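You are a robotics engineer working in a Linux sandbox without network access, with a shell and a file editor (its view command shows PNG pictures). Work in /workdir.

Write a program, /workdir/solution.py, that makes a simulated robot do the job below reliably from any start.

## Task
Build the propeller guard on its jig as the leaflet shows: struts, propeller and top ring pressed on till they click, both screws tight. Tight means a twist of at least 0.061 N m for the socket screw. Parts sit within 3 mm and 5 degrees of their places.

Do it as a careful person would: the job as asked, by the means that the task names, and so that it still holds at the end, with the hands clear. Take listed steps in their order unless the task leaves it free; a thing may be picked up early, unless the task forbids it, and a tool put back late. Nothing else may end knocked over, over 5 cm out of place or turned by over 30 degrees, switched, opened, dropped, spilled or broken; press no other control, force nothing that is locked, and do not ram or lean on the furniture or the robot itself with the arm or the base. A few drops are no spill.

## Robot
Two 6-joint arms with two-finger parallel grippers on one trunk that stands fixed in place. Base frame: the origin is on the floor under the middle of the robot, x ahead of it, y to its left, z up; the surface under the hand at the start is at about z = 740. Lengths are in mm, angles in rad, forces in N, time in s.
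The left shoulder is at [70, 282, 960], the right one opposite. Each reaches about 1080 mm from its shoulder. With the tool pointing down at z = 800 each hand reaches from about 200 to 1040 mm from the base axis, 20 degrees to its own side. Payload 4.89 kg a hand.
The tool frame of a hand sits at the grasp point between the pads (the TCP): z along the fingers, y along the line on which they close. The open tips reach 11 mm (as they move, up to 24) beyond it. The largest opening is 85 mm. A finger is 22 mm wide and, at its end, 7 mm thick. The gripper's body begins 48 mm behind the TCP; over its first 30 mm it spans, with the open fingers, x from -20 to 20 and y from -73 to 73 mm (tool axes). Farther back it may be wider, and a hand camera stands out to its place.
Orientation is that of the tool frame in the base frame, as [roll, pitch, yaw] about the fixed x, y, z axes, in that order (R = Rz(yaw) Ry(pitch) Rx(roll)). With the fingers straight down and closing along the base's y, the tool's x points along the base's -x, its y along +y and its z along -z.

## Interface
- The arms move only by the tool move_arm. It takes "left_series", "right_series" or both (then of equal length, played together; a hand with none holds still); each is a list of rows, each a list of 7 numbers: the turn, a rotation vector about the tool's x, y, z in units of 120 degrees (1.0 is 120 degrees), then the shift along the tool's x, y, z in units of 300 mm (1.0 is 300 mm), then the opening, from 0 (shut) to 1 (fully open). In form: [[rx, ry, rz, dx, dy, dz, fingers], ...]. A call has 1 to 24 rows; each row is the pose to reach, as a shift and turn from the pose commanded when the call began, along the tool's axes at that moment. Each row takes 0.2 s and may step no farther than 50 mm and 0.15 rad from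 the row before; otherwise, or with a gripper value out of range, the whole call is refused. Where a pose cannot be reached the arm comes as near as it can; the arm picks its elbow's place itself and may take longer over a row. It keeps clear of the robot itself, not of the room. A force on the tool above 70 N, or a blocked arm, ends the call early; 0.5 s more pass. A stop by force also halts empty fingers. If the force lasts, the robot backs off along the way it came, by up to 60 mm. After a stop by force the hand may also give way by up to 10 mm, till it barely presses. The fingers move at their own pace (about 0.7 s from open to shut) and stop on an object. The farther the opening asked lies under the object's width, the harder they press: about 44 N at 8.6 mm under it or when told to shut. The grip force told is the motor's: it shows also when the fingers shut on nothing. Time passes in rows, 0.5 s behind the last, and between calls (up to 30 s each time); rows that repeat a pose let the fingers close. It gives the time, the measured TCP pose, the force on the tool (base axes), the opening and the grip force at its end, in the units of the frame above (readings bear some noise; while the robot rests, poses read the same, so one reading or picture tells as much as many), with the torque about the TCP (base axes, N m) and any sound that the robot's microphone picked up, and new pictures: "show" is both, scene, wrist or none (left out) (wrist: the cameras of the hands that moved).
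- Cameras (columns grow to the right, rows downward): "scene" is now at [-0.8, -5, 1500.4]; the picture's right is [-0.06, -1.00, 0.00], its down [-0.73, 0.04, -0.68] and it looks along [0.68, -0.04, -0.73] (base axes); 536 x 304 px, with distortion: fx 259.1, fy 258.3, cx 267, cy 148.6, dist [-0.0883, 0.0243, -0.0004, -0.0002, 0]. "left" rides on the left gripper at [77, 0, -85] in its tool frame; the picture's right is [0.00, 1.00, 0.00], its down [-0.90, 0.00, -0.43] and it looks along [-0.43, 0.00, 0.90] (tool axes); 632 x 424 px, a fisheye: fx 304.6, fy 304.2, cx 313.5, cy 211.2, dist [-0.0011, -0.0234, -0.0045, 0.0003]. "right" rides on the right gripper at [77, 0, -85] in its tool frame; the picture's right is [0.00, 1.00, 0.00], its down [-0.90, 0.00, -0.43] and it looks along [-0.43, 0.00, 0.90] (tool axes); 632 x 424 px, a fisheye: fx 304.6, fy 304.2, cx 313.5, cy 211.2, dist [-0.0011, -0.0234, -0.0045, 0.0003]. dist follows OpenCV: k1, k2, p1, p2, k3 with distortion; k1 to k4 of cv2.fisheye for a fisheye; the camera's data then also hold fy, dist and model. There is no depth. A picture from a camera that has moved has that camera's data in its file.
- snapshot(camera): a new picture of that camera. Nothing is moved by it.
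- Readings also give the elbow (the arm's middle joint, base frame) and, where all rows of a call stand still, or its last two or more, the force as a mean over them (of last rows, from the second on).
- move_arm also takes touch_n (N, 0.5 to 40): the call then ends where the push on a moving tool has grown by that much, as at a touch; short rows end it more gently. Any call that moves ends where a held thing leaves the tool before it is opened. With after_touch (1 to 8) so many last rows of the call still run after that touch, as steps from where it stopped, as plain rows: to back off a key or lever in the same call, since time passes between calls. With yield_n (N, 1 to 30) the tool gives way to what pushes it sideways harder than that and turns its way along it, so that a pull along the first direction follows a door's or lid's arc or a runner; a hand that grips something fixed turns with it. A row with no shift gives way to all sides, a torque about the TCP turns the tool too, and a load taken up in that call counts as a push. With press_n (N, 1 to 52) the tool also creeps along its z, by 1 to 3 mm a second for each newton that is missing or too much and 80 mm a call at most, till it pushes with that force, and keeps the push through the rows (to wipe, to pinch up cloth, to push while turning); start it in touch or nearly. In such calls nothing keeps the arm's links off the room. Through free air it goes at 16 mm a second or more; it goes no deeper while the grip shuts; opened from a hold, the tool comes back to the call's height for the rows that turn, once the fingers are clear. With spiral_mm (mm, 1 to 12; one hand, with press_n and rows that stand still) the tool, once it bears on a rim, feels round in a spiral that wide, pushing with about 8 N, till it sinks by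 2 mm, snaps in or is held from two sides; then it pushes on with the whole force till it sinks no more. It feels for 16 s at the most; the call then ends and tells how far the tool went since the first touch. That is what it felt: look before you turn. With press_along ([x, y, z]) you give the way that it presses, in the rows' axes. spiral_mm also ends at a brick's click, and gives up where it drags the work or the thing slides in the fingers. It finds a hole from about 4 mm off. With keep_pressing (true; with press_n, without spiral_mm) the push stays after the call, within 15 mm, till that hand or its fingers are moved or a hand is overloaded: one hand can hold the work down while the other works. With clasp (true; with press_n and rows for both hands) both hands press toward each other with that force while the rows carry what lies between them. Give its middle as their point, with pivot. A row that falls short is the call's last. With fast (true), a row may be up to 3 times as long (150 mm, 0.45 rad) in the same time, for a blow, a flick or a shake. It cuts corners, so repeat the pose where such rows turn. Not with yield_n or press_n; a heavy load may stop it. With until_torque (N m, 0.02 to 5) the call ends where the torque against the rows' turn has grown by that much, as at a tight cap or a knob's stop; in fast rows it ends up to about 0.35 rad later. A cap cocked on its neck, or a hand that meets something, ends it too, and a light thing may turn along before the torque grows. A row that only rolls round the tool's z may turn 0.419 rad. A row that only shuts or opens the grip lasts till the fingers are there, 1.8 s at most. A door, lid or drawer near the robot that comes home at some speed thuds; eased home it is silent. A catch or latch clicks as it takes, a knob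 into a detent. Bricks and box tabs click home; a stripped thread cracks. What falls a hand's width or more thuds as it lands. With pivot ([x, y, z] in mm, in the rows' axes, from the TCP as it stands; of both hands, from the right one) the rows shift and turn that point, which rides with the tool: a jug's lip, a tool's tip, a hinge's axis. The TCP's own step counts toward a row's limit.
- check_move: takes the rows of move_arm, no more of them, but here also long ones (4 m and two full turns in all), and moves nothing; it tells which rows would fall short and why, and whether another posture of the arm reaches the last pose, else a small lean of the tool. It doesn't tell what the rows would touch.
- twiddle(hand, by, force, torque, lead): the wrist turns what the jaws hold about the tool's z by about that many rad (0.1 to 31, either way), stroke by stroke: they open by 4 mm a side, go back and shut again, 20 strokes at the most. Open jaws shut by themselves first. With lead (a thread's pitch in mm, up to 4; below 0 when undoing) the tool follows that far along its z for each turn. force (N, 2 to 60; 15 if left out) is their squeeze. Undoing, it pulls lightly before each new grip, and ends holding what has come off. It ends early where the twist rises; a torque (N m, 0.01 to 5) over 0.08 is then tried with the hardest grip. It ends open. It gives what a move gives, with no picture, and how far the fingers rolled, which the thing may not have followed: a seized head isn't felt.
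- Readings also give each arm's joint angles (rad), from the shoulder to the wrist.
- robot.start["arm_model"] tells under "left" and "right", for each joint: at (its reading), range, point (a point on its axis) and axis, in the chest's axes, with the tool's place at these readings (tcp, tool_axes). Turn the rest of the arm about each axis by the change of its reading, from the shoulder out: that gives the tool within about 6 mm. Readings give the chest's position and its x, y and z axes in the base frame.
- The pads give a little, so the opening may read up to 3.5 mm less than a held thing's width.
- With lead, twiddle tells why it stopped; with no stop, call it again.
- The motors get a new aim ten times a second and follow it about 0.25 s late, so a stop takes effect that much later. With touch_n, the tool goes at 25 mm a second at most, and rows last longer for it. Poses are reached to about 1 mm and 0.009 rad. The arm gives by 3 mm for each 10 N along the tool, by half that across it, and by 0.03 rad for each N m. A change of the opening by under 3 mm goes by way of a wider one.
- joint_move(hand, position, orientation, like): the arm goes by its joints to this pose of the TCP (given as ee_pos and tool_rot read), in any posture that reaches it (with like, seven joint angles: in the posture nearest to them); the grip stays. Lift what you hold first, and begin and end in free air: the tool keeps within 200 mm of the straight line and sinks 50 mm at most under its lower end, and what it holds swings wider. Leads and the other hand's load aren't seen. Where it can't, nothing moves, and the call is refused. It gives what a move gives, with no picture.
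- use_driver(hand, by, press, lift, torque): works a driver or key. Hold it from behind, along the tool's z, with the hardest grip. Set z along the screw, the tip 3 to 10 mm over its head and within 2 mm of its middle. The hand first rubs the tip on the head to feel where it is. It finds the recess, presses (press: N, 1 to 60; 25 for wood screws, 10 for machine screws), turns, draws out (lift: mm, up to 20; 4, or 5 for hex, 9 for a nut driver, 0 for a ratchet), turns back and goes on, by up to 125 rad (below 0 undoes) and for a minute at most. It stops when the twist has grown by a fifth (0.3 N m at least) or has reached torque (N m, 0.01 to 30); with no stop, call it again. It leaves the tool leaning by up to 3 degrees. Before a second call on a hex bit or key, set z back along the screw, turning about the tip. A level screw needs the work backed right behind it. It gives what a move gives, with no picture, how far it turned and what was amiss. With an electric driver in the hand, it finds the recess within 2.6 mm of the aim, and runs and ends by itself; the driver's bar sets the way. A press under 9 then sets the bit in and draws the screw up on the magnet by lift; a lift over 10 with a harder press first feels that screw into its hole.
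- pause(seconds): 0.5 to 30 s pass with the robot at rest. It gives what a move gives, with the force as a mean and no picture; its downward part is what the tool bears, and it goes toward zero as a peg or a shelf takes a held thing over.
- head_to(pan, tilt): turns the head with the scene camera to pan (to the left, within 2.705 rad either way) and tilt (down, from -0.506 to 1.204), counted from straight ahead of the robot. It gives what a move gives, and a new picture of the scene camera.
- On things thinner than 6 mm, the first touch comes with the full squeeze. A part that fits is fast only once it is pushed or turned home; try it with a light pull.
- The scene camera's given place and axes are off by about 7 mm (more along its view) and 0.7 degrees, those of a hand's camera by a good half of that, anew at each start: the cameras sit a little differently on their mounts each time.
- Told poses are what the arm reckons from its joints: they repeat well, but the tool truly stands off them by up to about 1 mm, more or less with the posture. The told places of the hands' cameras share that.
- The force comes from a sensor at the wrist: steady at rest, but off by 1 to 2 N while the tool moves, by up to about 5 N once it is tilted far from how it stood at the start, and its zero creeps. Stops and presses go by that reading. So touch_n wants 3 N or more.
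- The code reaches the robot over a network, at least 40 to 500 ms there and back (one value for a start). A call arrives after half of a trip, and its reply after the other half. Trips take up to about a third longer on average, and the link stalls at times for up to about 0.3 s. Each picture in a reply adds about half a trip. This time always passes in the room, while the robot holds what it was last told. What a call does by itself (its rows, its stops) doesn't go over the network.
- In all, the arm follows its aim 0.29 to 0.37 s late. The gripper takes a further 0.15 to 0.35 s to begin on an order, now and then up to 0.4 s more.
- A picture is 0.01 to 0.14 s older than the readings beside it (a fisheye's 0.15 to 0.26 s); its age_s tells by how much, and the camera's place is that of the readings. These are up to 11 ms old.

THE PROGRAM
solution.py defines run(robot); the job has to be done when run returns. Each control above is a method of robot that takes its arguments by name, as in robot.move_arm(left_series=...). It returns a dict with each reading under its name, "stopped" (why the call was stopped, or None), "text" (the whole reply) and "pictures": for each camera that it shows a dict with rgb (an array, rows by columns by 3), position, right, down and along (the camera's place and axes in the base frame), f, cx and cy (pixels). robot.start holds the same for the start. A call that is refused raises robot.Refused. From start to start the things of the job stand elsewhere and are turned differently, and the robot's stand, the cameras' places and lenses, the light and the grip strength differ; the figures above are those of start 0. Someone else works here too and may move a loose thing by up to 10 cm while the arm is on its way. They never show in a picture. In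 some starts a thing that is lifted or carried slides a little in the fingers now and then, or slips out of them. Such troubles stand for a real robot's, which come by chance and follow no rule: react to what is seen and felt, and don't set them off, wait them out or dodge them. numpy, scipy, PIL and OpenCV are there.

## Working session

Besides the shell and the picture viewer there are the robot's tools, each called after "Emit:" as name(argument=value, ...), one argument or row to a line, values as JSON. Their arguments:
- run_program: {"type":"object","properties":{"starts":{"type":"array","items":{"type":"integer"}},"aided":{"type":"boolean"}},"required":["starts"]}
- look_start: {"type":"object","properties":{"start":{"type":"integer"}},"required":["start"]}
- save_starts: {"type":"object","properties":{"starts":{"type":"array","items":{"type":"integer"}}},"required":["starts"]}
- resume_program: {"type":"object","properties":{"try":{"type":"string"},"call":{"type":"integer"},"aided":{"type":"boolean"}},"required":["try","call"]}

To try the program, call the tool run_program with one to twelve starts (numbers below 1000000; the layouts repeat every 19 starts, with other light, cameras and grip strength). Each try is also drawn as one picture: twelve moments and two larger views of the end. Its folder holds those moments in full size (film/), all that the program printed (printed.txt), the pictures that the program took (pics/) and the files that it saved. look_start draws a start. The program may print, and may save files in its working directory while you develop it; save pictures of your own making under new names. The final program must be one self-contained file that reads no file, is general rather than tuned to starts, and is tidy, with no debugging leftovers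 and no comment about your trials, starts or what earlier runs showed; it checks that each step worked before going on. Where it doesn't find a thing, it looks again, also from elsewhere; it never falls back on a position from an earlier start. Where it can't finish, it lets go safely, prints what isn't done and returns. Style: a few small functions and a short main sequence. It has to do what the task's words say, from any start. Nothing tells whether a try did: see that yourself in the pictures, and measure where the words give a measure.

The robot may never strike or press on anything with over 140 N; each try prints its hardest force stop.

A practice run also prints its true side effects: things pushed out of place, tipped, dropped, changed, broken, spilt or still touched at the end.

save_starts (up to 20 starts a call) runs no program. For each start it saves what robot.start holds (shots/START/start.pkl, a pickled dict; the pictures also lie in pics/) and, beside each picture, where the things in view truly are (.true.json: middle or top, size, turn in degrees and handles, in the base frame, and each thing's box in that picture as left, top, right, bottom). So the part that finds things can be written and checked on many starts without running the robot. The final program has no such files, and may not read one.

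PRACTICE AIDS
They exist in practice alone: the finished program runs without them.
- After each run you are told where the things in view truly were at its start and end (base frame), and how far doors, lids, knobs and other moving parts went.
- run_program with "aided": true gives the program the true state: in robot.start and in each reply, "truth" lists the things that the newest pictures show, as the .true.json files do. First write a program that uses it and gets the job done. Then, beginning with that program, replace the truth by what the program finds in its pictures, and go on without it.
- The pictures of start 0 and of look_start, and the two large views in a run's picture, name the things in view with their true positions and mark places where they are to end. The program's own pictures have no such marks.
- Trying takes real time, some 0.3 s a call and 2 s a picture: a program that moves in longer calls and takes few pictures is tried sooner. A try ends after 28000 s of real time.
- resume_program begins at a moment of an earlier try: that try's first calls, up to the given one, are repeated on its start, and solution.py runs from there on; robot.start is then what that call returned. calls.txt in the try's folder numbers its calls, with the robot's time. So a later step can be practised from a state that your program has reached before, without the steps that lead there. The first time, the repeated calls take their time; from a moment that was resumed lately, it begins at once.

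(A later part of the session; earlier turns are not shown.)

View /tmp/all_scene.png

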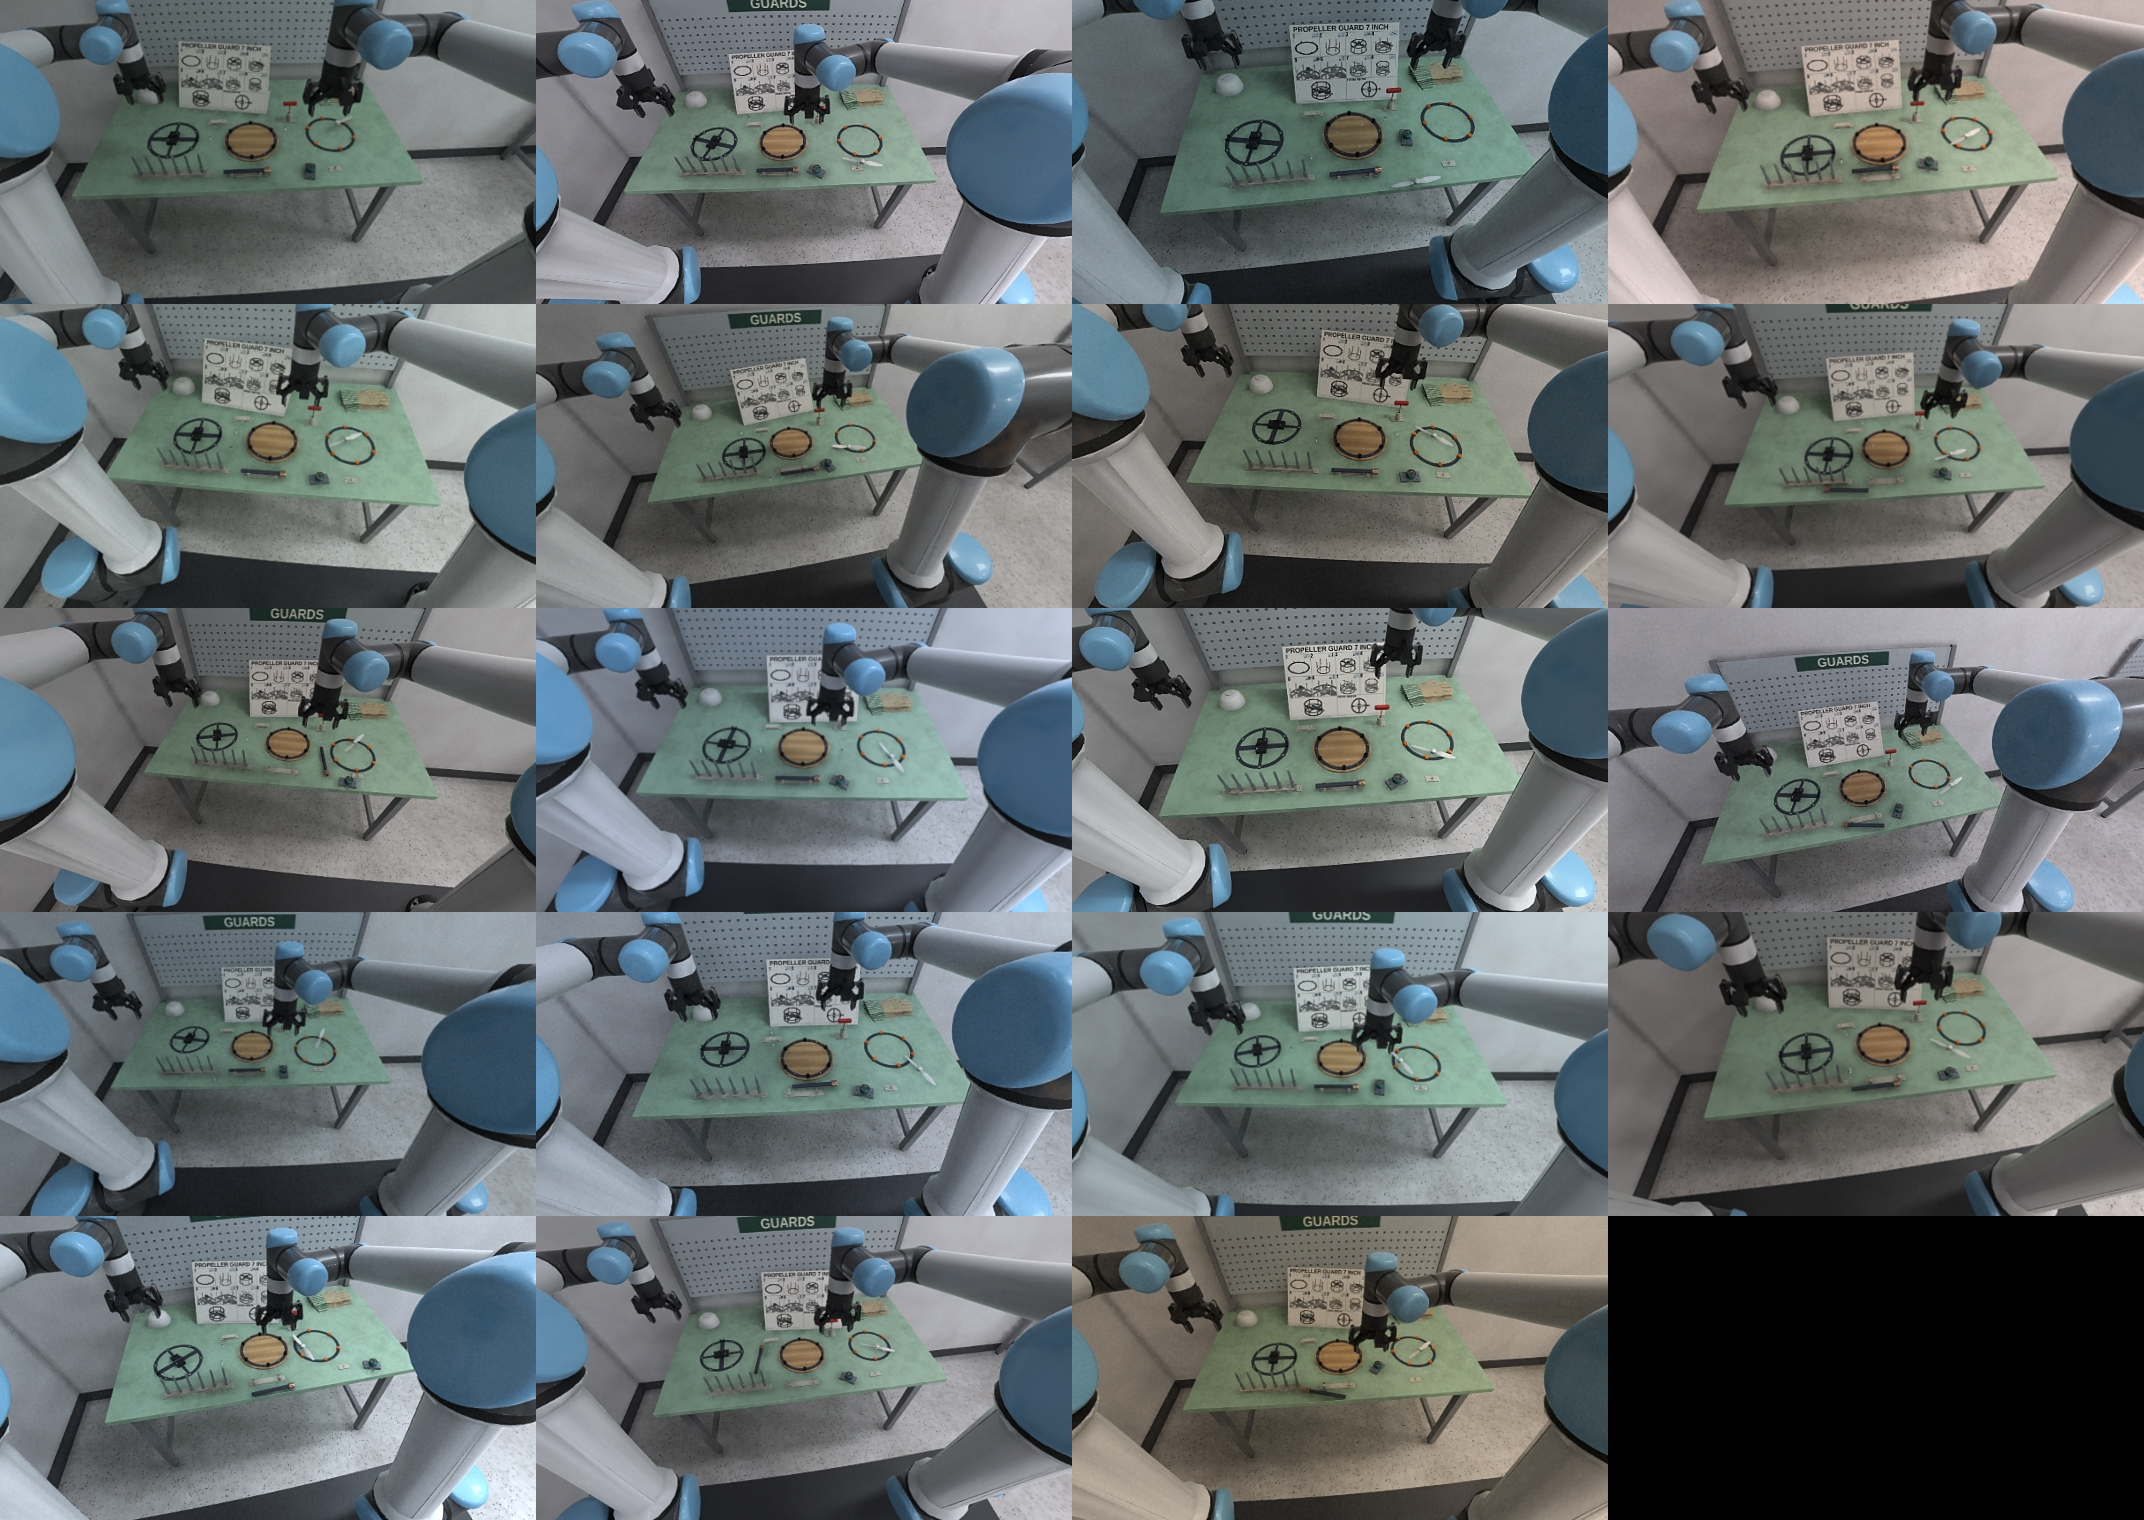

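```bash
cd /workdir; python3 -c "
import json
for s in range(19):
    T={}
    for c in ('scene','left','right'):
        d=json.load(open(f'shots/{s}/pics/000_{c}.true.json'))
        for t in d['things']:
            T[(t['name'],tuple(t['centre']))]=t
    L=[t for t in T.values() if t['name']=='lower guard ring'][0]['centre']
    out=f'{s:2d} jig {L[0]:.0f},{L[1]:.0f} '
    for n,a in (('spoked middle ring','mid'),('carbon arm tube','tube'),('motor clamp','clamp'),('socket screw','scr'),('white propeller','prop'),('top guard ring','top')):
        for t in T.values():
            if t['name']==n:
                c=t['centre']; out+=f'| {a} {c[0]-L[0]:.0f},{c[1]-L[1]:.0f}'+(f',{c[2]:.0f} t{t[\"tilt\"]}' if a in('tube','prop') else '')+(f' y{t[\"yaw\"]:.0f} ' if a!='scr' else '')
    print(out)
"
mkdir -p dev; cat > dev/base.py <<'E'
import numpy as np, cv2, pickle
from scipy.spatial.transform import Rotation as Rot

def down(yaw=0.0, lean=0.0):
    """tool frame, fingers down; yaw 0: camera on the robot's side"""
    return Rot.from_euler('z', yaw).as_matrix() @ np.diag([-1.0, 1, -1]) @ Rot.from_euler('y', lean).as_matrix()

class Arm:
    def __init__(s, robot, side):
        s.r, s.side = robot, side
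        s.take(robot.start); s.grip = 1.0
    def take(s, o):
        s.o = o
        s.p = np.array(o[s.side + '_ee_pos'], float)
        s.R = Rot.from_euler('xyz', o[s.side + '_tool_rot']).as_matrix()
    def go(s, p, R=None, grip=None, step=45, **kw):
        R = s.R if R is None else R
        if grip is not None: s.grip = grip
        while True:
            d = s.R.T @ (np.array(p) - s.p); w = Rot.from_matrix(s.R.T @ R).as_rotvec()
            n = int(max(np.linalg.norm(d) / step, np.linalg.norm(w) / 0.14)) + 1
            m = min(n, 24)
            rows = [[*(w * k / n / (2 * np.pi / 3)), *(d * k / n / 300), s.grip] for k in range(1, m + 1)]
            o = s.r.move_arm(**{s.side + '_series': rows}, **kw)
            s.take(o)
            if o['stopped']: print('STOP', o['stopped']); return o
            if m == n: return o
    def snap(s):
        s.r.pause(seconds=0.5)
        return s.r.snapshot(camera=s.side)
E
cat dev/base.py > solution.py; cat >> solution.py <<'E'

def run(robot):
    L, R = Arm(robot, 'left'), Arm(robot, 'right')
    print(robot.start.get('truth'))
    # leaflet
    o = R.go([700, -300, 1080], down(0)); print(o['text'])
    L.go([700, 350, 1080], down(0))
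    for y in (110, 0):
        L.go([860, y+40, 1000], down(0, -0.5)); L.snap()
    for y in (170, 60, -40):
        L.go([950, y, 990], down(0, -0.55)); L.snap()
    for y in (-40, 60, 170):
        L.go([930, y, 900], down(0, -0.55)); L.snap()
    L.go([800, 170, 950], down(0))
    for p in ([763, 0, 900], [763, 0, 830], [700, 0, 800], [789, 328, 900], [789, 328, 810], [850, 328, 810], [780, 171, 800], [600, 300, 930],[587,20,850], [587, 20, 810]):
        L.go([L.p[0], L.p[1], max(L.p[2], 900)]); L.go([p[0], p[1], max(p[2], 900)]); L.go(p, down(0)); L.snap()
    L.go([587, 20, 1000]); L.go([650, 400, 1050])
    for p in ([585, -216, 850], [585, -216, 810], [790, -344, 900], [790, -344, 820], [850, -388, 810], [885, -172, 890], [830,-149,880]):
        R.go([R.p[0], R.p[1], max(R.p[2], 920)]); R.go([p[0], p[1], max(p[2], 920)]); R.go(p, down(0)); o = R.snap()
    print(o['text'])
E
```

```text
 0 jig 763,0 | mid 26,328 y-94 | tube -176,20,760 t4 y-90 | clamp -178,-216 y-101 | scr 62,-149| scr 14,171| prop 87,-388,755 t30 y113 | top 27,-344 y-81 
 1 jig 713,50 | mid 6,325 y72 | tube -176,20,760 t4 y-90 | clamp -181,-140 y148 | scr 43,133| prop -137,-344,748 t0 y74 | top -5,-363 y-116 
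 2 jig 613,-150 | mid 10,366 y77 | tube -175,20,760 t4 y-90 | clamp -40,-194 y-99 | scr 58,-136| scr -92,162| prop -227,-178,748 t0 y-85 | top 28,-388 y-177 
 3 jig 763,-100 | mid -28,284 y-89 | tube -140,33,750 t2 y-91 | clamp -135,-168 y164 | scr 136,289| scr -86,154| prop 0,-363,748 t0 y117 | top 24,-376 y-69 
 4 jig 663,50 | mid 7,331 y-88 | tube -176,20,760 t4 y-90 | clamp -179,-193 y10 | scr -62,166| scr 35,163| prop 39,-321,748 t0 y120 | top 13,-336 y-82 
 5 jig 763,-100 | mid -30,240 y-90 | tube -196,-12,750 t2 y-90 | clamp -182,-147 y-66 | scr 114,257| scr -217,123| prop -88,-280,754 t25 y81 | top -20,-340 y-90 
 6 jig 663,-50 | mid 59,361 y176 | tube -176,20,760 t4 y-90 | clamp -185,-186 y-176 | scr -22,177| scr 28,-159| prop 29,-319,748 t0 y-127 | top -23,-317 y-93 
 7 jig 663,-100 | mid -20,255 y-97 | tube -212,174,750 t2 y87 | clamp -160,-219 y-17 | scr 172,104| scr 68,-177| prop -57,-283,751 t5 y109 | top 13,-338 y-85 
 8 jig 763,0 | mid 22,368 y104 | tube -101,-171,750 t2 y-176 | clamp -214,-265 y-8 | scr 7,209| scr 8,-157| prop 41,-335,749 t1 y-41 | top -40,-313 y-90 
 9 jig 663,0 | mid 10,339 y-8 | tube -176,20,760 t4 y-90 | clamp -183,-144 y154 | scr -30,182| scr -25,-166| prop -49,-378,749 t1 y22 | top 6,-346 y-94 
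10 jig 613,-50 | mid 37,320 y-89 | tube -176,20,760 t4 y-90 | clamp -172,-181 y24 | scr -97,207| scr 41,162| prop -47,-357,749 t1 y63 | top 21,-354 y-109 
11 jig 663,-100 | mid 14,307 y-104 | tube -209,33,750 t2 y77 | clamp -170,-128 y58 | scr 170,147| scr 16,152| prop -85,-427,748 t0 y115 | top 19,-355 y-97 
12 jig 763,50 | mid 66,343 y-102 | tube -176,20,760 t4 y-90 | clamp -180,-147 y90 | scr 17,189| scr -218,165| prop 50,-367,751 t0 y-26 | top -38,-324 y-73 
13 jig 663,-50 | mid 80,354 y89 | tube -143,-23,750 t2 y-89 | clamp -183,-206 y-17 | scr 166,153| scr 80,140| prop -88,-461,748 t0 y24 | top 36,-367 y96 
14 jig 763,0 | mid 46,385 y-74 | tube -176,20,760 t4 y-90 | clamp -168,-151 y-98 | scr 47,226| prop -20,-259,749 t0 y27 | top -28,-329 y-103 
15 jig 663,-150 | mid -2,308 y92 | tube -203,61,750 t56 y-90 | clamp -188,-213 y-178 | scr -124,145| prop -61,-261,748 t0 y47 | top 51,-355 y0 
16 jig 763,-150 | mid 12,384 y121 | tube -230,8,750 t2 y-88 | clamp -191,-437 y-16 | scr -44,194| prop -23,-178,754 t5 y-164 | top -17,-246 y-87 
17 jig 713,-100 | mid 59,395 y4 | tube -7,208,750 t2 y-11 | clamp -177,-184 y143 | scr 38,160| prop -9,-383,753 t10 y58 | top 17,-354 y-95 
18 jig 763,-50 | mid 16,305 y-92 | tube -214,73,750 t2 y75 | clamp -89,-164 y-132 | scr 163,70| scr 152,-87| prop 12,-396,748 t0 y-53 | top 10,-361 y1 
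```

Emit:
run_program(
  starts=[0],
  aided=true,
)

```text
start 0: the program ran to its end; ended at 136 s after 114 calls; force stops 0; side effects: none; picture: runs/002_start0/film.png
truly, at the start (base frame, mm): spoked middle ring middle [789.0, 328.0, 751.0], turned -94.0 degrees; carbon arm tube middle [587.0, 20.0, 760.0], turned -90.0 degrees; motor clamp middle [585.0, -216.0, 761.0], turned -101.0 degrees; guard strut middle [593.0, 408.0, 802.0], turned -90.0 degrees; guard strut middle [593.0, 362.0, 802.0], turned -90.0 degrees; guard strut middle [593.0, 317.0, 802.0], turned -90.0 degrees; guard strut middle [593.0, 272.0, 802.0], turned -90.0 degrees; guard strut middle [593.0, 227.0, 802.0], turned -90.0 degrees; guard strut middle [593.0, 182.0, 802.0], turned -90.0 degrees; socket screw middle [825.0, -149.0, 750.0], turned -173.0 degrees; socket screw middle [777.0, 171.0, 750.0], turned 120.0 degrees; white propeller middle [850.0, -388.0, 755.0], turned 113.0 degrees; top guard ring middle [790.0, -344.0, 747.0], turned -81.0 degrees; lower guard ring middle [763.0, 0.0, 754.0], turned -90.0 degrees; red hex key middle [885.0, -172.0, 797.0], turned -90.0 degrees
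truly, at the end (base frame, mm): spoked middle ring middle [789.0, 328.0, 751.0], turned -94.0 degrees; carbon arm tube middle [587.0, 20.0, 760.0], turned -90.0 degrees; motor clamp middle [585.0, -216.0, 761.0], turned -101.0 degrees; guard strut middle [593.0, 408.0, 802.0], turned -90.0 degrees; guard strut middle [593.0, 362.0, 802.0], turned -90.0 degrees; guard strut middle [593.0, 317.0, 802.0], turned -90.0 degrees; guard strut middle [593.0, 272.0, 802.0], turned -90.0 degrees; guard strut middle [593.0, 227.0, 802.0], turned -90.0 degrees; guard strut middle [593.0, 182.0, 802.0], turned -90.0 degrees; socket screw middle [825.0, -149.0, 750.0], turned -173.0 degrees; socket screw middle [777.0, 171.0, 750.0], turned 120.0 degrees; white propeller middle [850.0, -388.0, 755.0], turned 113.0 degrees; top guard ring middle [790.0, -344.0, 747.0], turned -81.0 degrees; red hex key middle [885.0, -172.0, 797.0], turned -90.0 degrees; lower guard ring middle [763.0, 0.0, 754.0], turned -90.0 degrees; leaflet middle [1066.0, 115.0, 873.0], turned -100.0 degrees
8.0, 802.0], 'size': [13.0, 13.0, 110.0], 'yaw': -90.0, 'tilt': 0, 'foot_top_z': [747.0, 857.0]}, {'name': 'guard strut', 'centre': [593.0, 362.0, 802.0], 'size': [13.0, 13.0, 110.0], 'yaw': -90.0, 'tilt': 0, 'foot_top_z': [747.0, 857.0]}, {'name': 'guard strut', 'centre': [593.0, 317.0, 802.0], 'size': [13.0, 13.0, 110.0], 'yaw': -90.0, 'tilt': 0, 'foot_top_z': [747.0, 857.0]}, {'name': 'guard strut', 'centre': [593.0, 272.0, 802.0], 'size': [13.0, 13.0, 110.0], 'yaw': -90.0, 'tilt': 0, 'foot_top_z': [747.0, 857.0]}, {'name': 'guard strut', 'centre': [593.0, 227.0, 802.0], 'size': [13.0, 13.0, 110.0], 'yaw': -90.0, 'tilt': 0, 'foot_top_z': [747.0, 857.0]}, {'name': 'guard strut', 'centre': [593.0, 182.0,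 802.0], 'size': [13.0, 13.0, 110.0], 'yaw': -90.0, 'tilt': 0, 'foot_top_z': [747.0, 857.0]}, {'name': 'socket screw', 'centre': [825.0, -149.0, 750.0], 'size': [8.0, 8.0, 21.0], 'yaw': -173.0, 'tilt': 0, 'foot_top_z': [740.0, 761.0]}, {'name': 'socket screw', 'centre': [777.0, 171.0, 750.0], 'size': [8.0, 8.0, 21.0], 'yaw': 120.0, 'tilt': 0, 'foot_top_z': [740.0, 761.0]}, {'name': 'white propeller', 'centre': [850.0, -388.0, 755.0], 'size': [178.0, 20.0, 17.0], 'yaw': 113.0, 'tilt': 30, 'foot_top_z': [734.0, 775.0]}, {'name': 'top guard ring', 'centre': [790.0, -344.0, 747.0], 'size': [215.0, 220.0, 14.0], 'yaw': -81.0, 'tilt': 0, 'foot_top_z': [740.0, 753.0]}, {'name': 'lower guard ring', 'centre': [763.0, 0.0, 754.0], 'size': [215.0, 220.0, 12.0], 'yaw': -90.0, 'tilt': 0, 'foot_top_z': [748.0, 760.0]}, {'name': 'red hex key', 'centre': [885.0, -172.0, 797.0], 'size': [60.0, 16.0, 103.0], 'yaw': -90.0, 'tilt': 1, 'foot_top_z': [745.0, 848.0]}]
time: 1.8
left_ee_pos: [680.9, 330.5, 1019.4]
left_tool_rot: [-3.142, 0.0, 3.141]
left_wrist_force: [0.2, 0.4, 0.3]
left_wrist_torque: [-0.06, 0.05, 0.0]
left_gripper_width: 85.1
left_grasp_force: 0.0
left_joint angles: [-0.072, 0.321, 0.0, 1.511, 1.834, 1.571, -0.072]
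left_elbow: [194.9, 422.9, 1362.9]
right_ee_pos: [699.8, -299.5, 1079.8]
right_tool_rot: [3.14, -0.003, 3.142]
right_wrist_force: [0.1, 0.2, 0.2]
right_wrist_torque: [-0.03, 0.04, 0.0]
right_gripper_width: 85.1
right_grasp_force: 0.1
right_joint angles: [-0.023, 0.354, 0.0, 1.311, 1.662, 1.569, -0.023]
right_elbow: [207.1, -415.9, 1358.9]
right joints allow a turn about the tool's z of: [2.967, -2.967]
chest position: [0.0, 0.1, 960.0]
chest axes: [[1.0, 0.0, 0.0001], [0.0, 1.0, -0.0001], [-0.0001, 0.0001, 1.0]]
head pan, tilt: [-0.059, 0.819]
taken
```

```bash
cd /workdir; ls runs/002_start0 runs/002_start0/pics runs/002_start0/film; head -20 runs/002_start0/calls.txt
```

```text
runs/002_start0:
calls.txt
film
film.png
pics
printed.txt
solution.py

runs/002_start0/film:
00_0s.png
01_12s.png
02_25s.png
03_37s.png
04_48s.png
05_59s.png
06_76s.png
07_87s.png
08_100s.png
09_112s.png
10_127s.png
11_136s.png

runs/002_start0/pics:
000_left.json
000_left.png
000_right.json
000_right.png
000_scene.json
000_scene.png
006_left.json
006_left.png
009_left.json
009_left.png
013_left.json
013_left.png
016_left.json
016_left.png
020_left.json
020_left.png
023_left.json
023_left.png
027_left.json
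027_left.png
030_left.json
030_left.png
038_left.json
038_left.png
044_left.json
044_left.png
050_left.json
050_left.png
056_left.json
056_left.png
062_left.json
062_left.png
068_left.json
068_left.png
074_left.json
074_left.png
080_left.json
080_left.png
086_left.json
086_left.png
092_left.json
092_left.png
101_right.json
101_right.png
107_right.json
107_right.png
113_right.json
113_right.png
118_right.json
118_right.png
124_right.json
124_right.png
130_right.json
130_right.png
136_right.json
136_right.png
1 1.8 s move_arm
2 3.1 s move_arm
3 5.3 s move_arm
4 6.7 s pause
5 7.0 s snapshot
6 8.7 s move_arm
7 10.0 s pause
8 10.2 s snapshot
9 12.1 s move_arm
10 13.3 s pause
11 13.6 s snapshot
12 15.2 s move_arm
13 16.5 s pause
14 16.8 s snapshot
15 18.6 s move_arm
16 19.8 s pause
17 20.1 s snapshot
18 21.9 s move_arm
19 23.1 s pause
20 23.4 s snapshot
```

View /workdir/runs/002_start0/film.png

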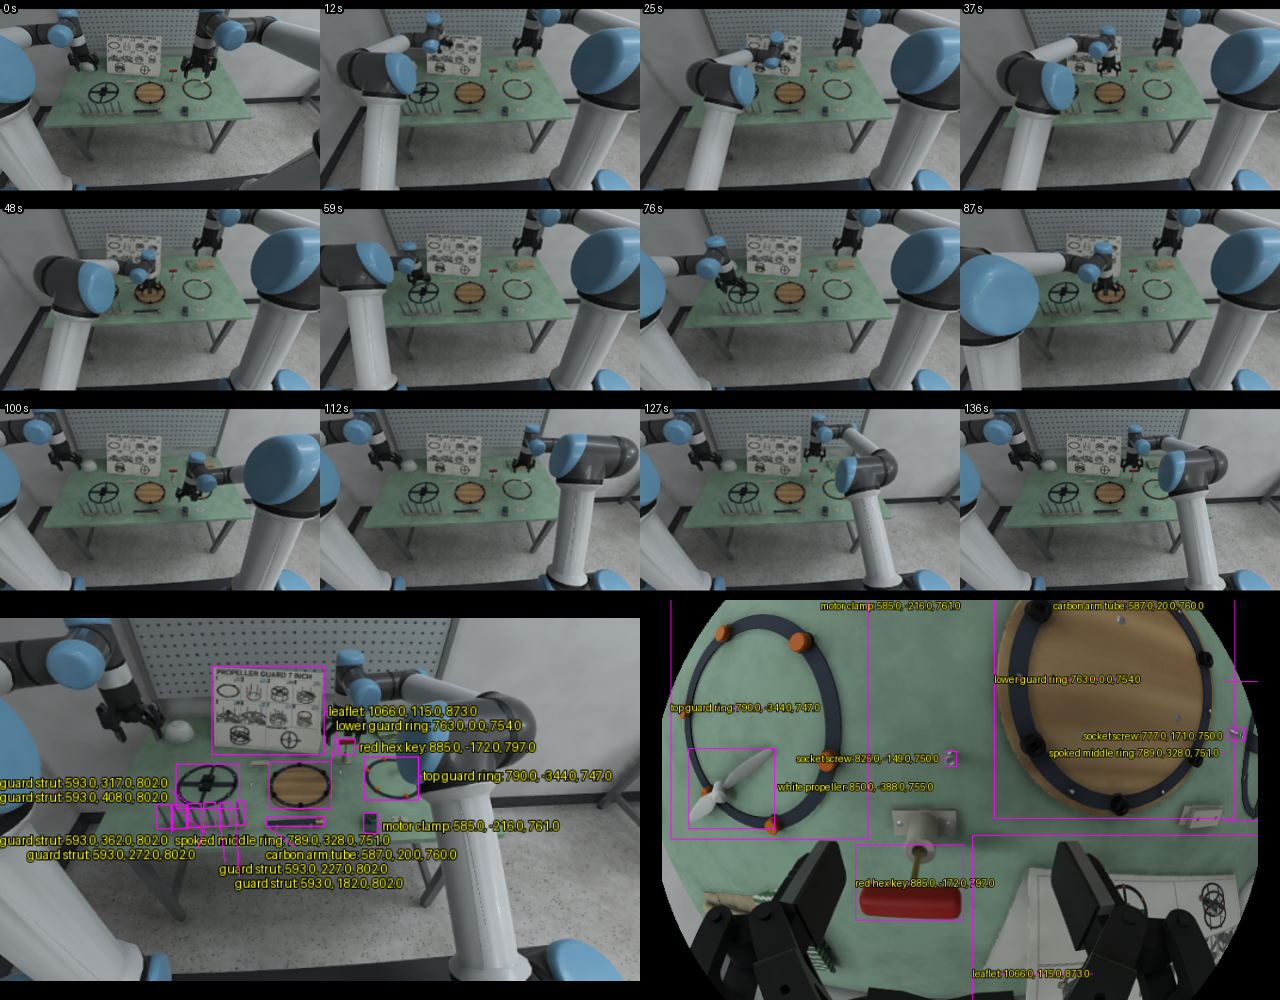

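```bash
cd /workdir; cat > dev/mont.py <<'E'
import sys
from PIL import Image, ImageDraw
def mont(files, out, cols=2, scale=1.0, crop=None, rot=0):
    ims=[]
    for f in files:
        im=Image.open(f).convert('RGB')
        if crop: im=im.crop(crop)
        if rot: im=im.rotate(rot, expand=True)
        im=im.resize((int(im.width*scale),int(im.height*scale)),Image.LANCZOS)
        ImageDraw.Draw(im).text((3,3),f.split('/')[-1],fill=(255,255,0))
        ims.append(im)
    w=max(i.width for i in ims);h=max(i.height for i in ims)
    W=Image.new('RGB',(w*cols,h*((len(ims)+cols-1)//cols)))
    for k,i in enumerate(ims): W.paste(i,((k%cols)*w,(k//cols)*h))
    W.save(out)
if __name__=='__main__':
    import argparse
    a=argparse.ArgumentParser();a.add_argument('files',nargs='+');a.add_argument('-o',default='/tmp/m.png');a.add_argument('-c',type=int,default=2);a.add_argument('-s',type=float,default=1);a.add_argument('-r',type=int,default=0);a.add_argument('--crop')
    a=a.parse_args()
    mont(a.files,a.o,a.c,a.s,tuple(map(int,a.crop.split(','))) if a.crop else None,a.r)
E
cd runs/002_start0/pics; python3 /workdir/dev/mont.py 006_left.png 009_left.png 013_left.png 016_left.png 020_left.png 023_left.png 027_left.png 030_left.png -r 180 -c 3 -s 0.8
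```

```text
(no output)
```

View /tmp/m.png

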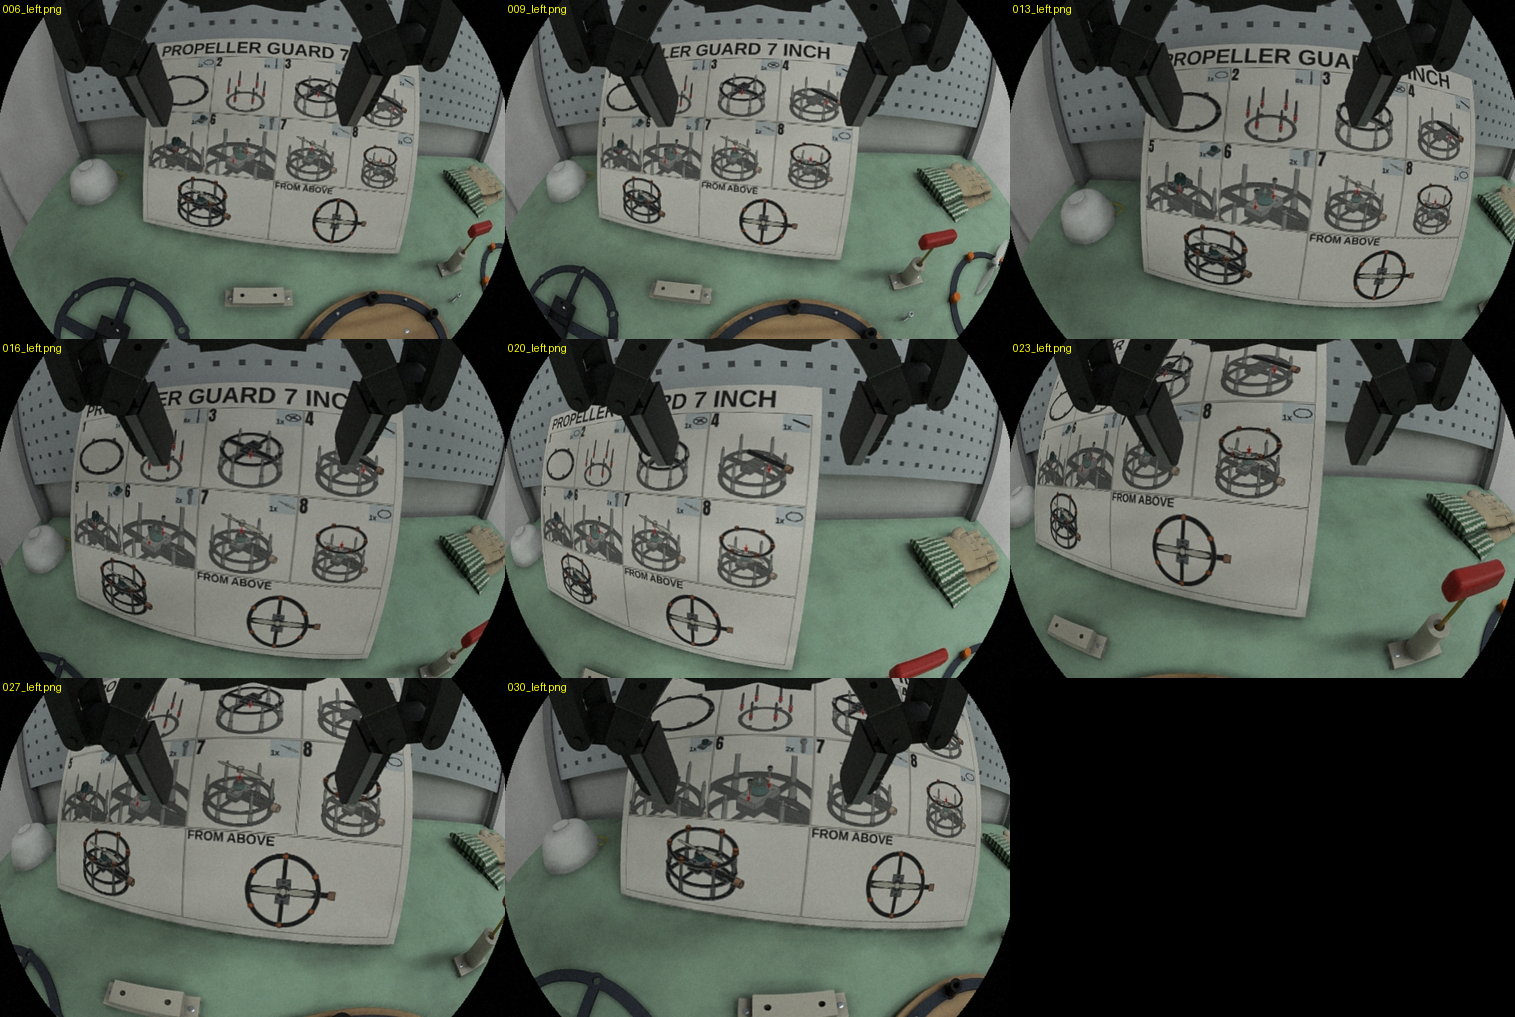

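```bash
cd /workdir/runs/002_start0/pics; python3 /workdir/dev/mont.py 038_left.png 044_left.png 056_left.png 062_left.png 074_left.png 080_left.png -c 2 -s 1.2 -o /tmp/m.png;  python3 /workdir/dev/mont.py 086_left.png 092_left.png 101_right.png 107_right.png 118_right.png 124_right.png -c 2 -s 1.2 -o /tmp/m2.png
```

```text
(no output)
```

View /tmp/m.png

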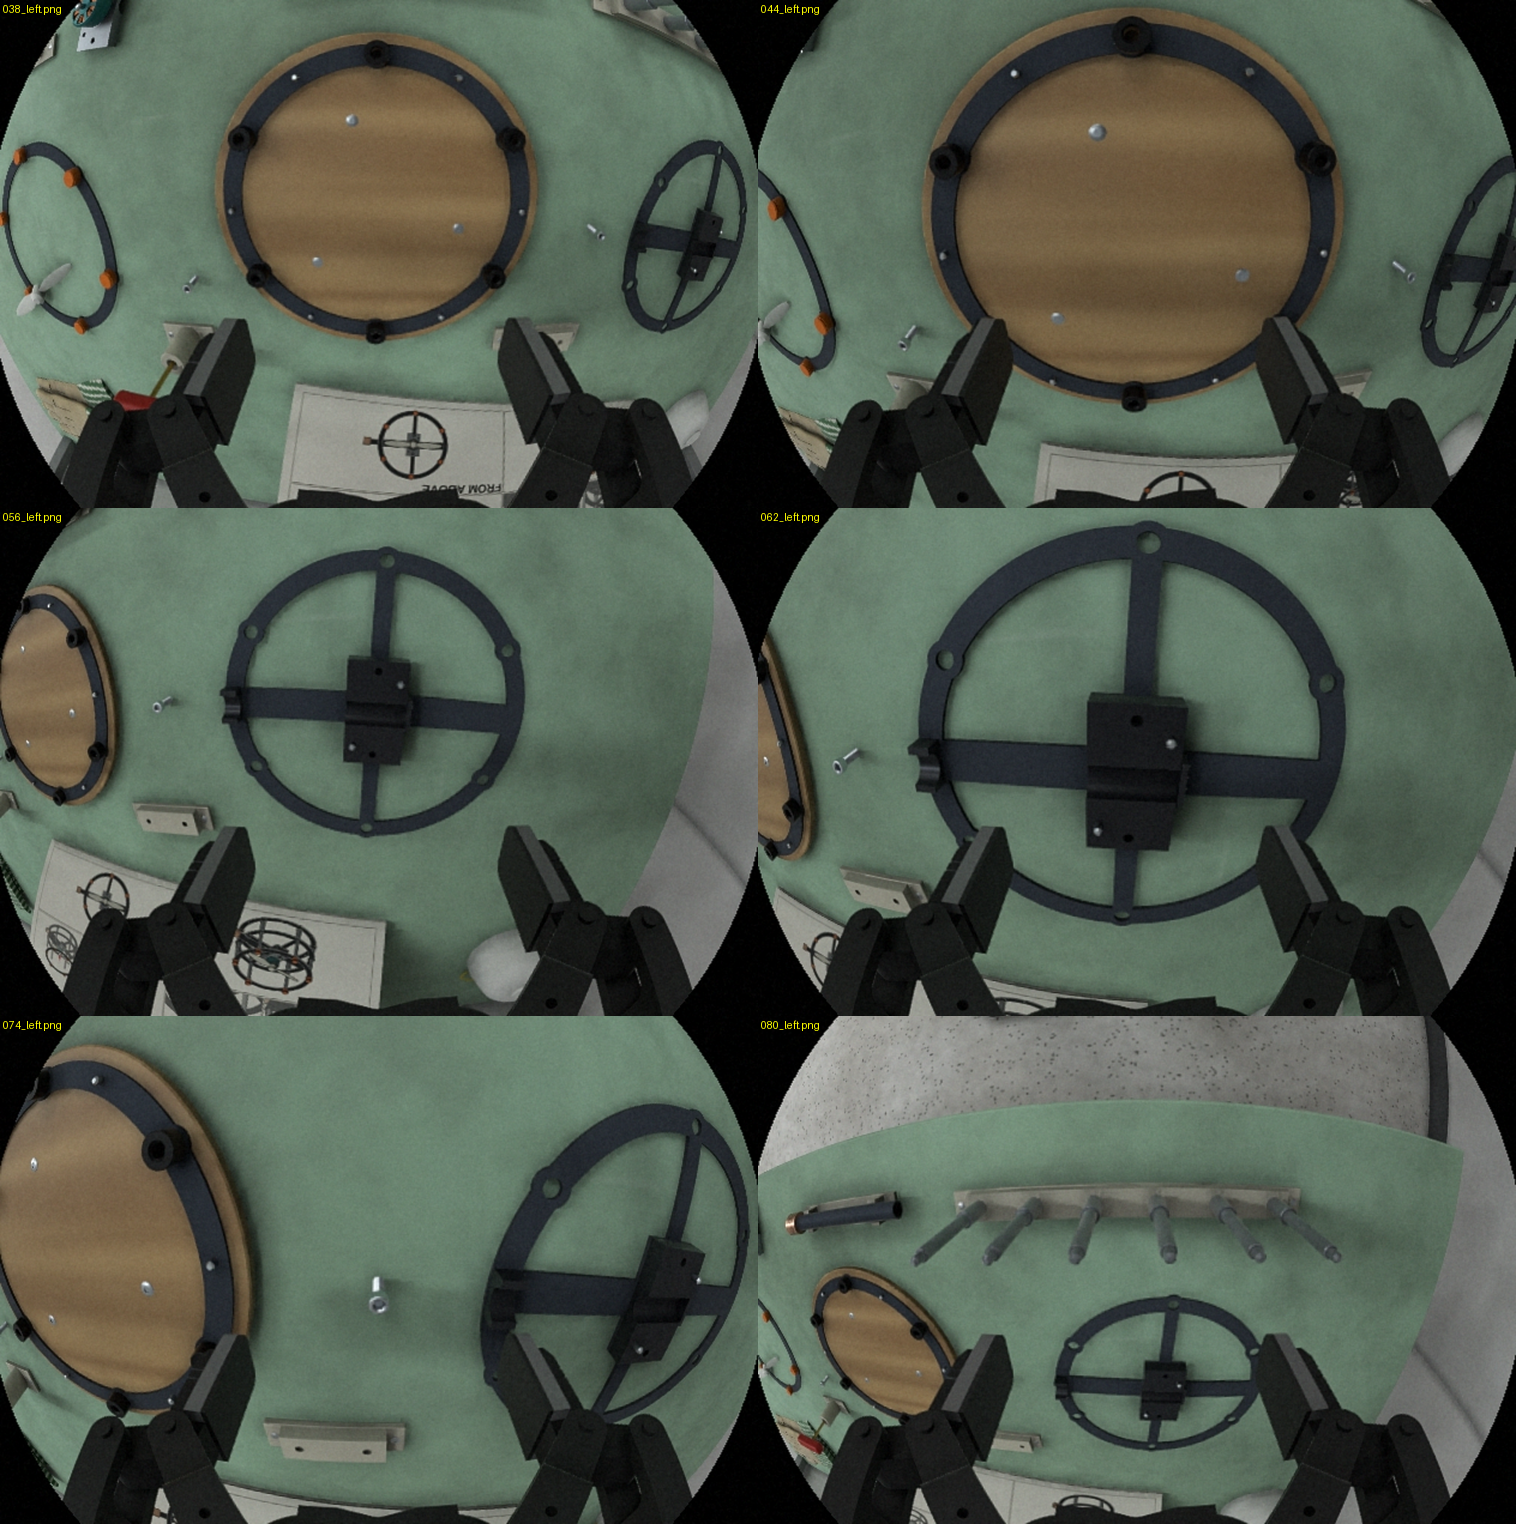

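View /tmp/m2.png

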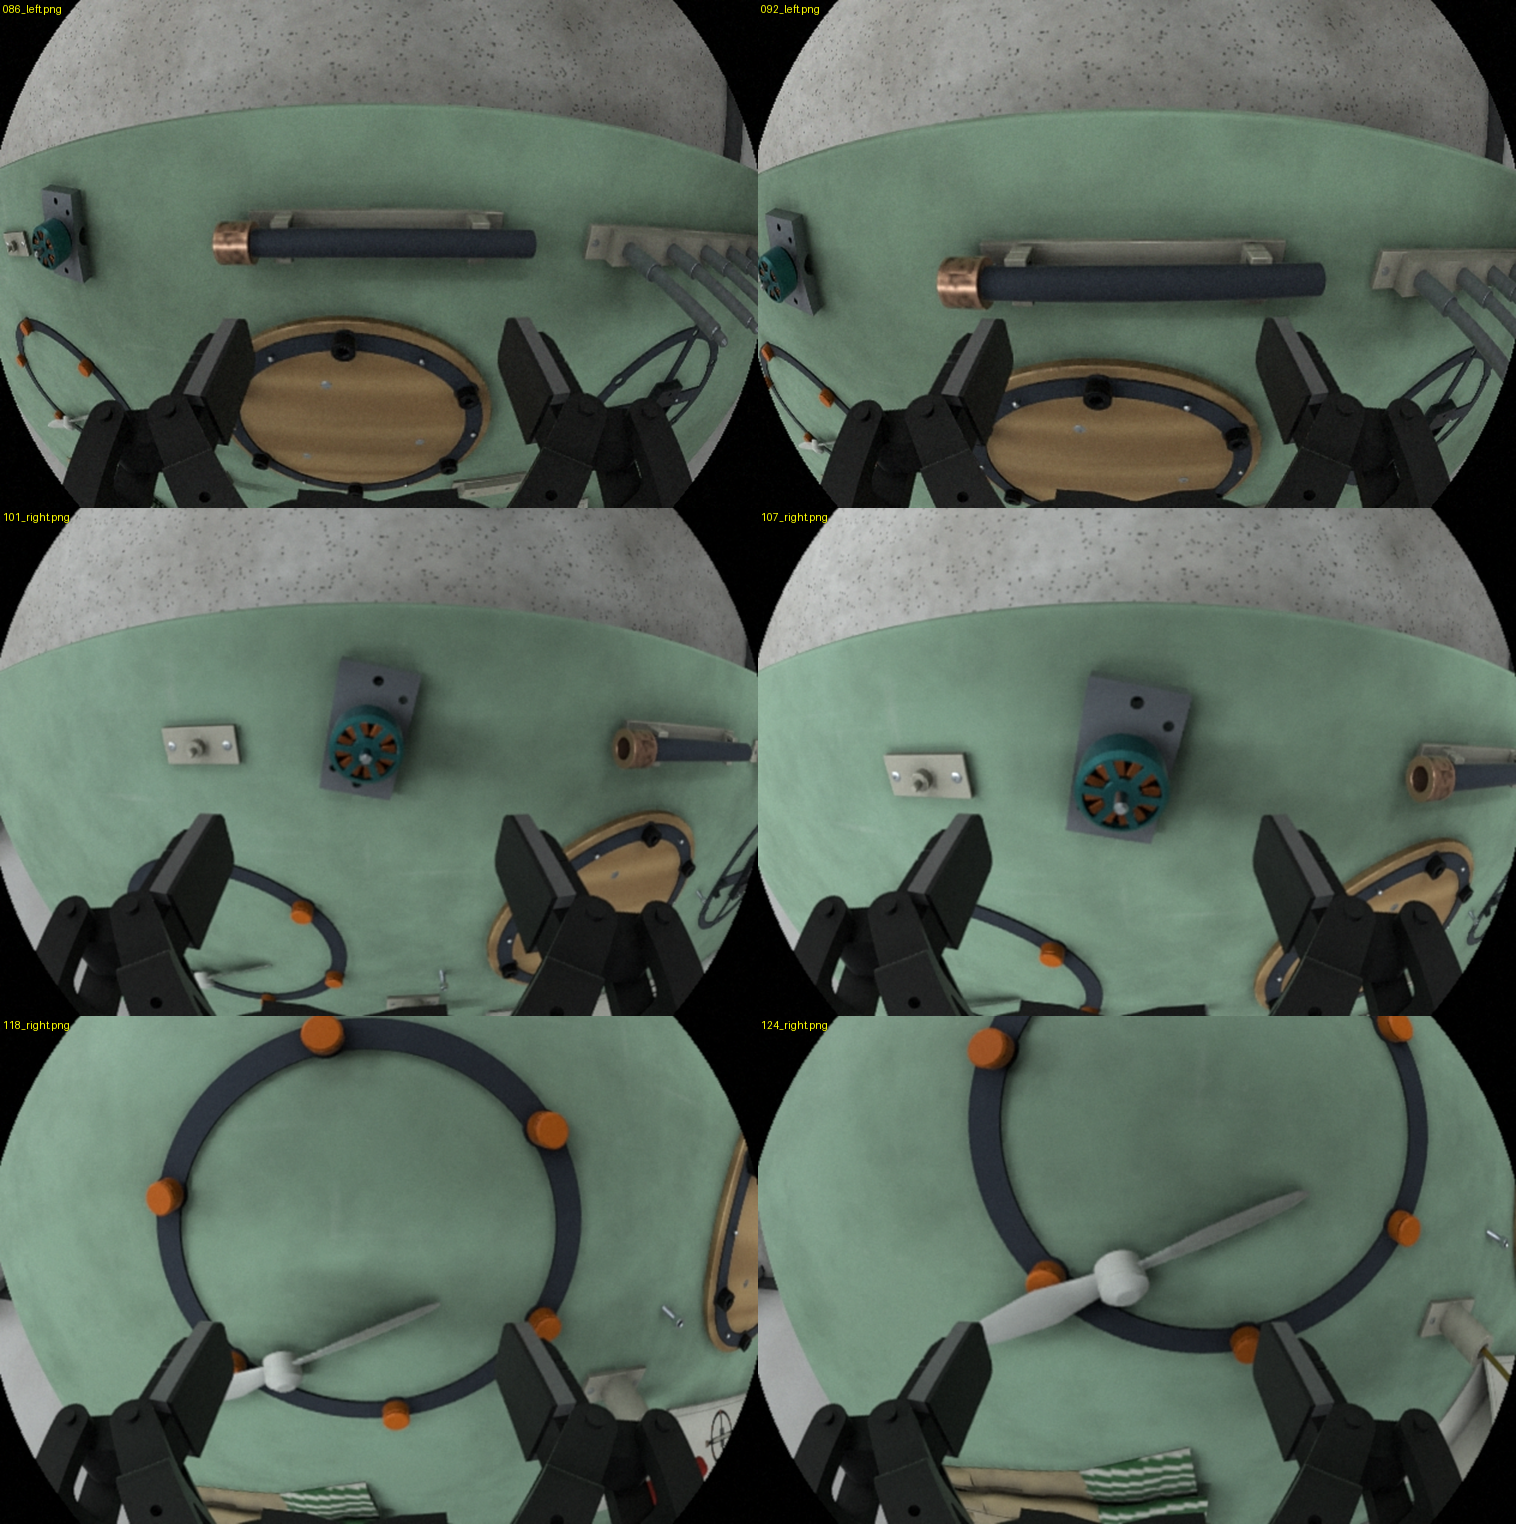

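```bash
cd /workdir; cat > dev/base.py <<'E'
import numpy as np, cv2, pickle
from scipy.spatial.transform import Rotation as Rot

def down(yaw=0.0, lean=0.0):
    """tool frame, fingers down; yaw 0: camera on the robot's side"""
    return Rot.from_euler('z', yaw).as_matrix() @ np.diag([-1.0, 1, -1]) @ Rot.from_euler('y', lean).as_matrix()
LOG = {}
class Arm:
    def __init__(s, robot, side):
        s.r, s.side = robot, side
        s.take(robot.start); s.grip = 1.0
    def take(s, o):
        s.o = o
        s.p = np.array(o[s.side + '_ee_pos'], float)
        s.R = Rot.from_euler('xyz', o[s.side + '_tool_rot']).as_matrix()
    def go(s, p, R=None, grip=None, step=45, **kw):
        R = s.R if R is None else R
        if grip is not None: s.grip = grip
        while True:
            d = s.R.T @ (np.array(p) - s.p); w = Rot.from_matrix(s.R.T @ R).as_rotvec()
            n = int(max(np.linalg.norm(d) / step, np.linalg.norm(w) / 0.14)) + 1
            m = min(n, 24)
            rows = [[*(w * k / n / (2 * np.pi / 3)), *(d * k / n / 300), s.grip] for k in range(1, m + 1)]
            o = s.r.move_arm(**{s.side + '_series': rows}, **kw)
            s.take(o)
            if o['stopped']: print('STOP', o['stopped']); return o
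            if m == n: return o
    def snap(s, name):
        s.r.pause(seconds=0.5)
        o = s.r.snapshot(camera=s.side)
        s.take(o)
        LOG[name] = dict(o['pictures'][s.side], p=s.p, R=s.R, q=o[s.side + '_joint angles'], truth=o.get('truth'))
        return o
    def via(s, p, R, z=930):
        s.go([s.p[0], s.p[1], max(s.p[2], z)]); s.go([p[0], p[1], max(p[2], z)], R); s.go(p, R)
def dump():
    pickle.dump(LOG, open('log.pkl', 'wb'))
E
cat dev/base.py > solution.py; cat >> solution.py <<'E'

def run(robot):
    L, R = Arm(robot, 'left'), Arm(robot, 'right')
    R.go([600, -400, 1080], down(0))
    L.go([700, 350, 1080], down(0))
    # calibration views
    for A, far in ((L, [650, 420, 1050]), (R, [650, -420, 1050])):
        k = 0
        for yaw, z in ((0, 900), (0, 840), (1.0, 850), (2.0, 850), (2.8,850), (1.4, 920), (0, 960), (-1.0, 850), (-2.0, 850), (-1.2, 900)):
            A.go([763, 0, z], down(yaw)); A.snap(f'cal_{A.side}{k}'); k += 1
        A.go([763, 0, 900], down(0, -0.35)); A.snap(f'cal_{A.side}{k}'); k += 1
        A.go([763, 0, 900], down(0, 0.25)); A.snap(f'cal_{A.side}{k}'); k += 1
        A.go([763, 0, 1000], down(0)); A.go(far, down(0))
    # leaflet
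    for k, (y, z) in enumerate(((0, 975), (70, 975), (150, 935), (240, 935), (50, 920), (20, 860), (200, 860))):
        x = 1066 + (z - 873) * 0.7 + (y - 115) * 0.17 - 75
        L.go([x - 40, y, z + 40], down(-0.17, -0.6)); L.go([x, y, z + 10], down(-0.17, -0.6)); L.snap(f'leaf{k}'); L.go([x - 40, y, z + 40], down(-0.17, -0.6))
    L.go([850, 200, 980], down(0, -0.6))
    L.via([560, 295, 850], down(0, -0.8)); L.snap('strut0')
    L.via([570, 250, 885], down(0, -0.6)); L.snap('strut1')
    L.via([640, 295, 885], down(0, 0)); L.snap('strut2')
    L.via([760, 171, 785], down(0, -0.45)); L.snap('screw0')
    L.via([777, 171, 778], down(0, 0)); L.snap('screw1')
    L.via([789, 290, 790], down(1.57, -0.6)); L.snap('mid0')
    L.via([789, 370, 790], down(-1.57, -0.6)); L.snap('mid1')
    L.via([810, 328, 785], down(0, 0)); L.snap('mid2')
    L.via([789, 215, 785], down(1.57, -0.3)); L.snap('mid3')
    L.via([660, 0, 785], down(0, -0.3)); L.snap('sock0')
    L.via([587, 20, 800], down(0, -0.7)); L.snap('tube0')
    L.via([587, 90, 800], down(-1.57, -0.5)); L.snap('tube1')
    L.via([650, 420, 1050], down(0))
    R.via([585, -216, 800], down(0, -0.7)); R.snap('clamp0')
    R.via([585, -230, 800], down(1.4, -0.7)); R.snap('clamp1')
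    R.via([640, -216, 800], down(0, 0)); R.snap('clamp2')
    R.via([587, -60, 800], down(1.57, -0.5)); R.snap('tube2')
    R.via([850, -388, 800], down(0.4, -0.5)); R.snap('prop0')
    R.via([850, -388, 800], down(-1.2, 0)); R.snap('prop1')
    R.via([850, -388, 800], down(1.9, 0)); R.snap('prop2')
    R.via([830, -172, 850], down(0, -0.7)); R.snap('key0')
    R.via([590, -310, 790], down(0, -0.5)); R.snap('peg0')
    R.via([650, -420, 1050], down(0))
    dump()
E
```

```text
(no output)
```

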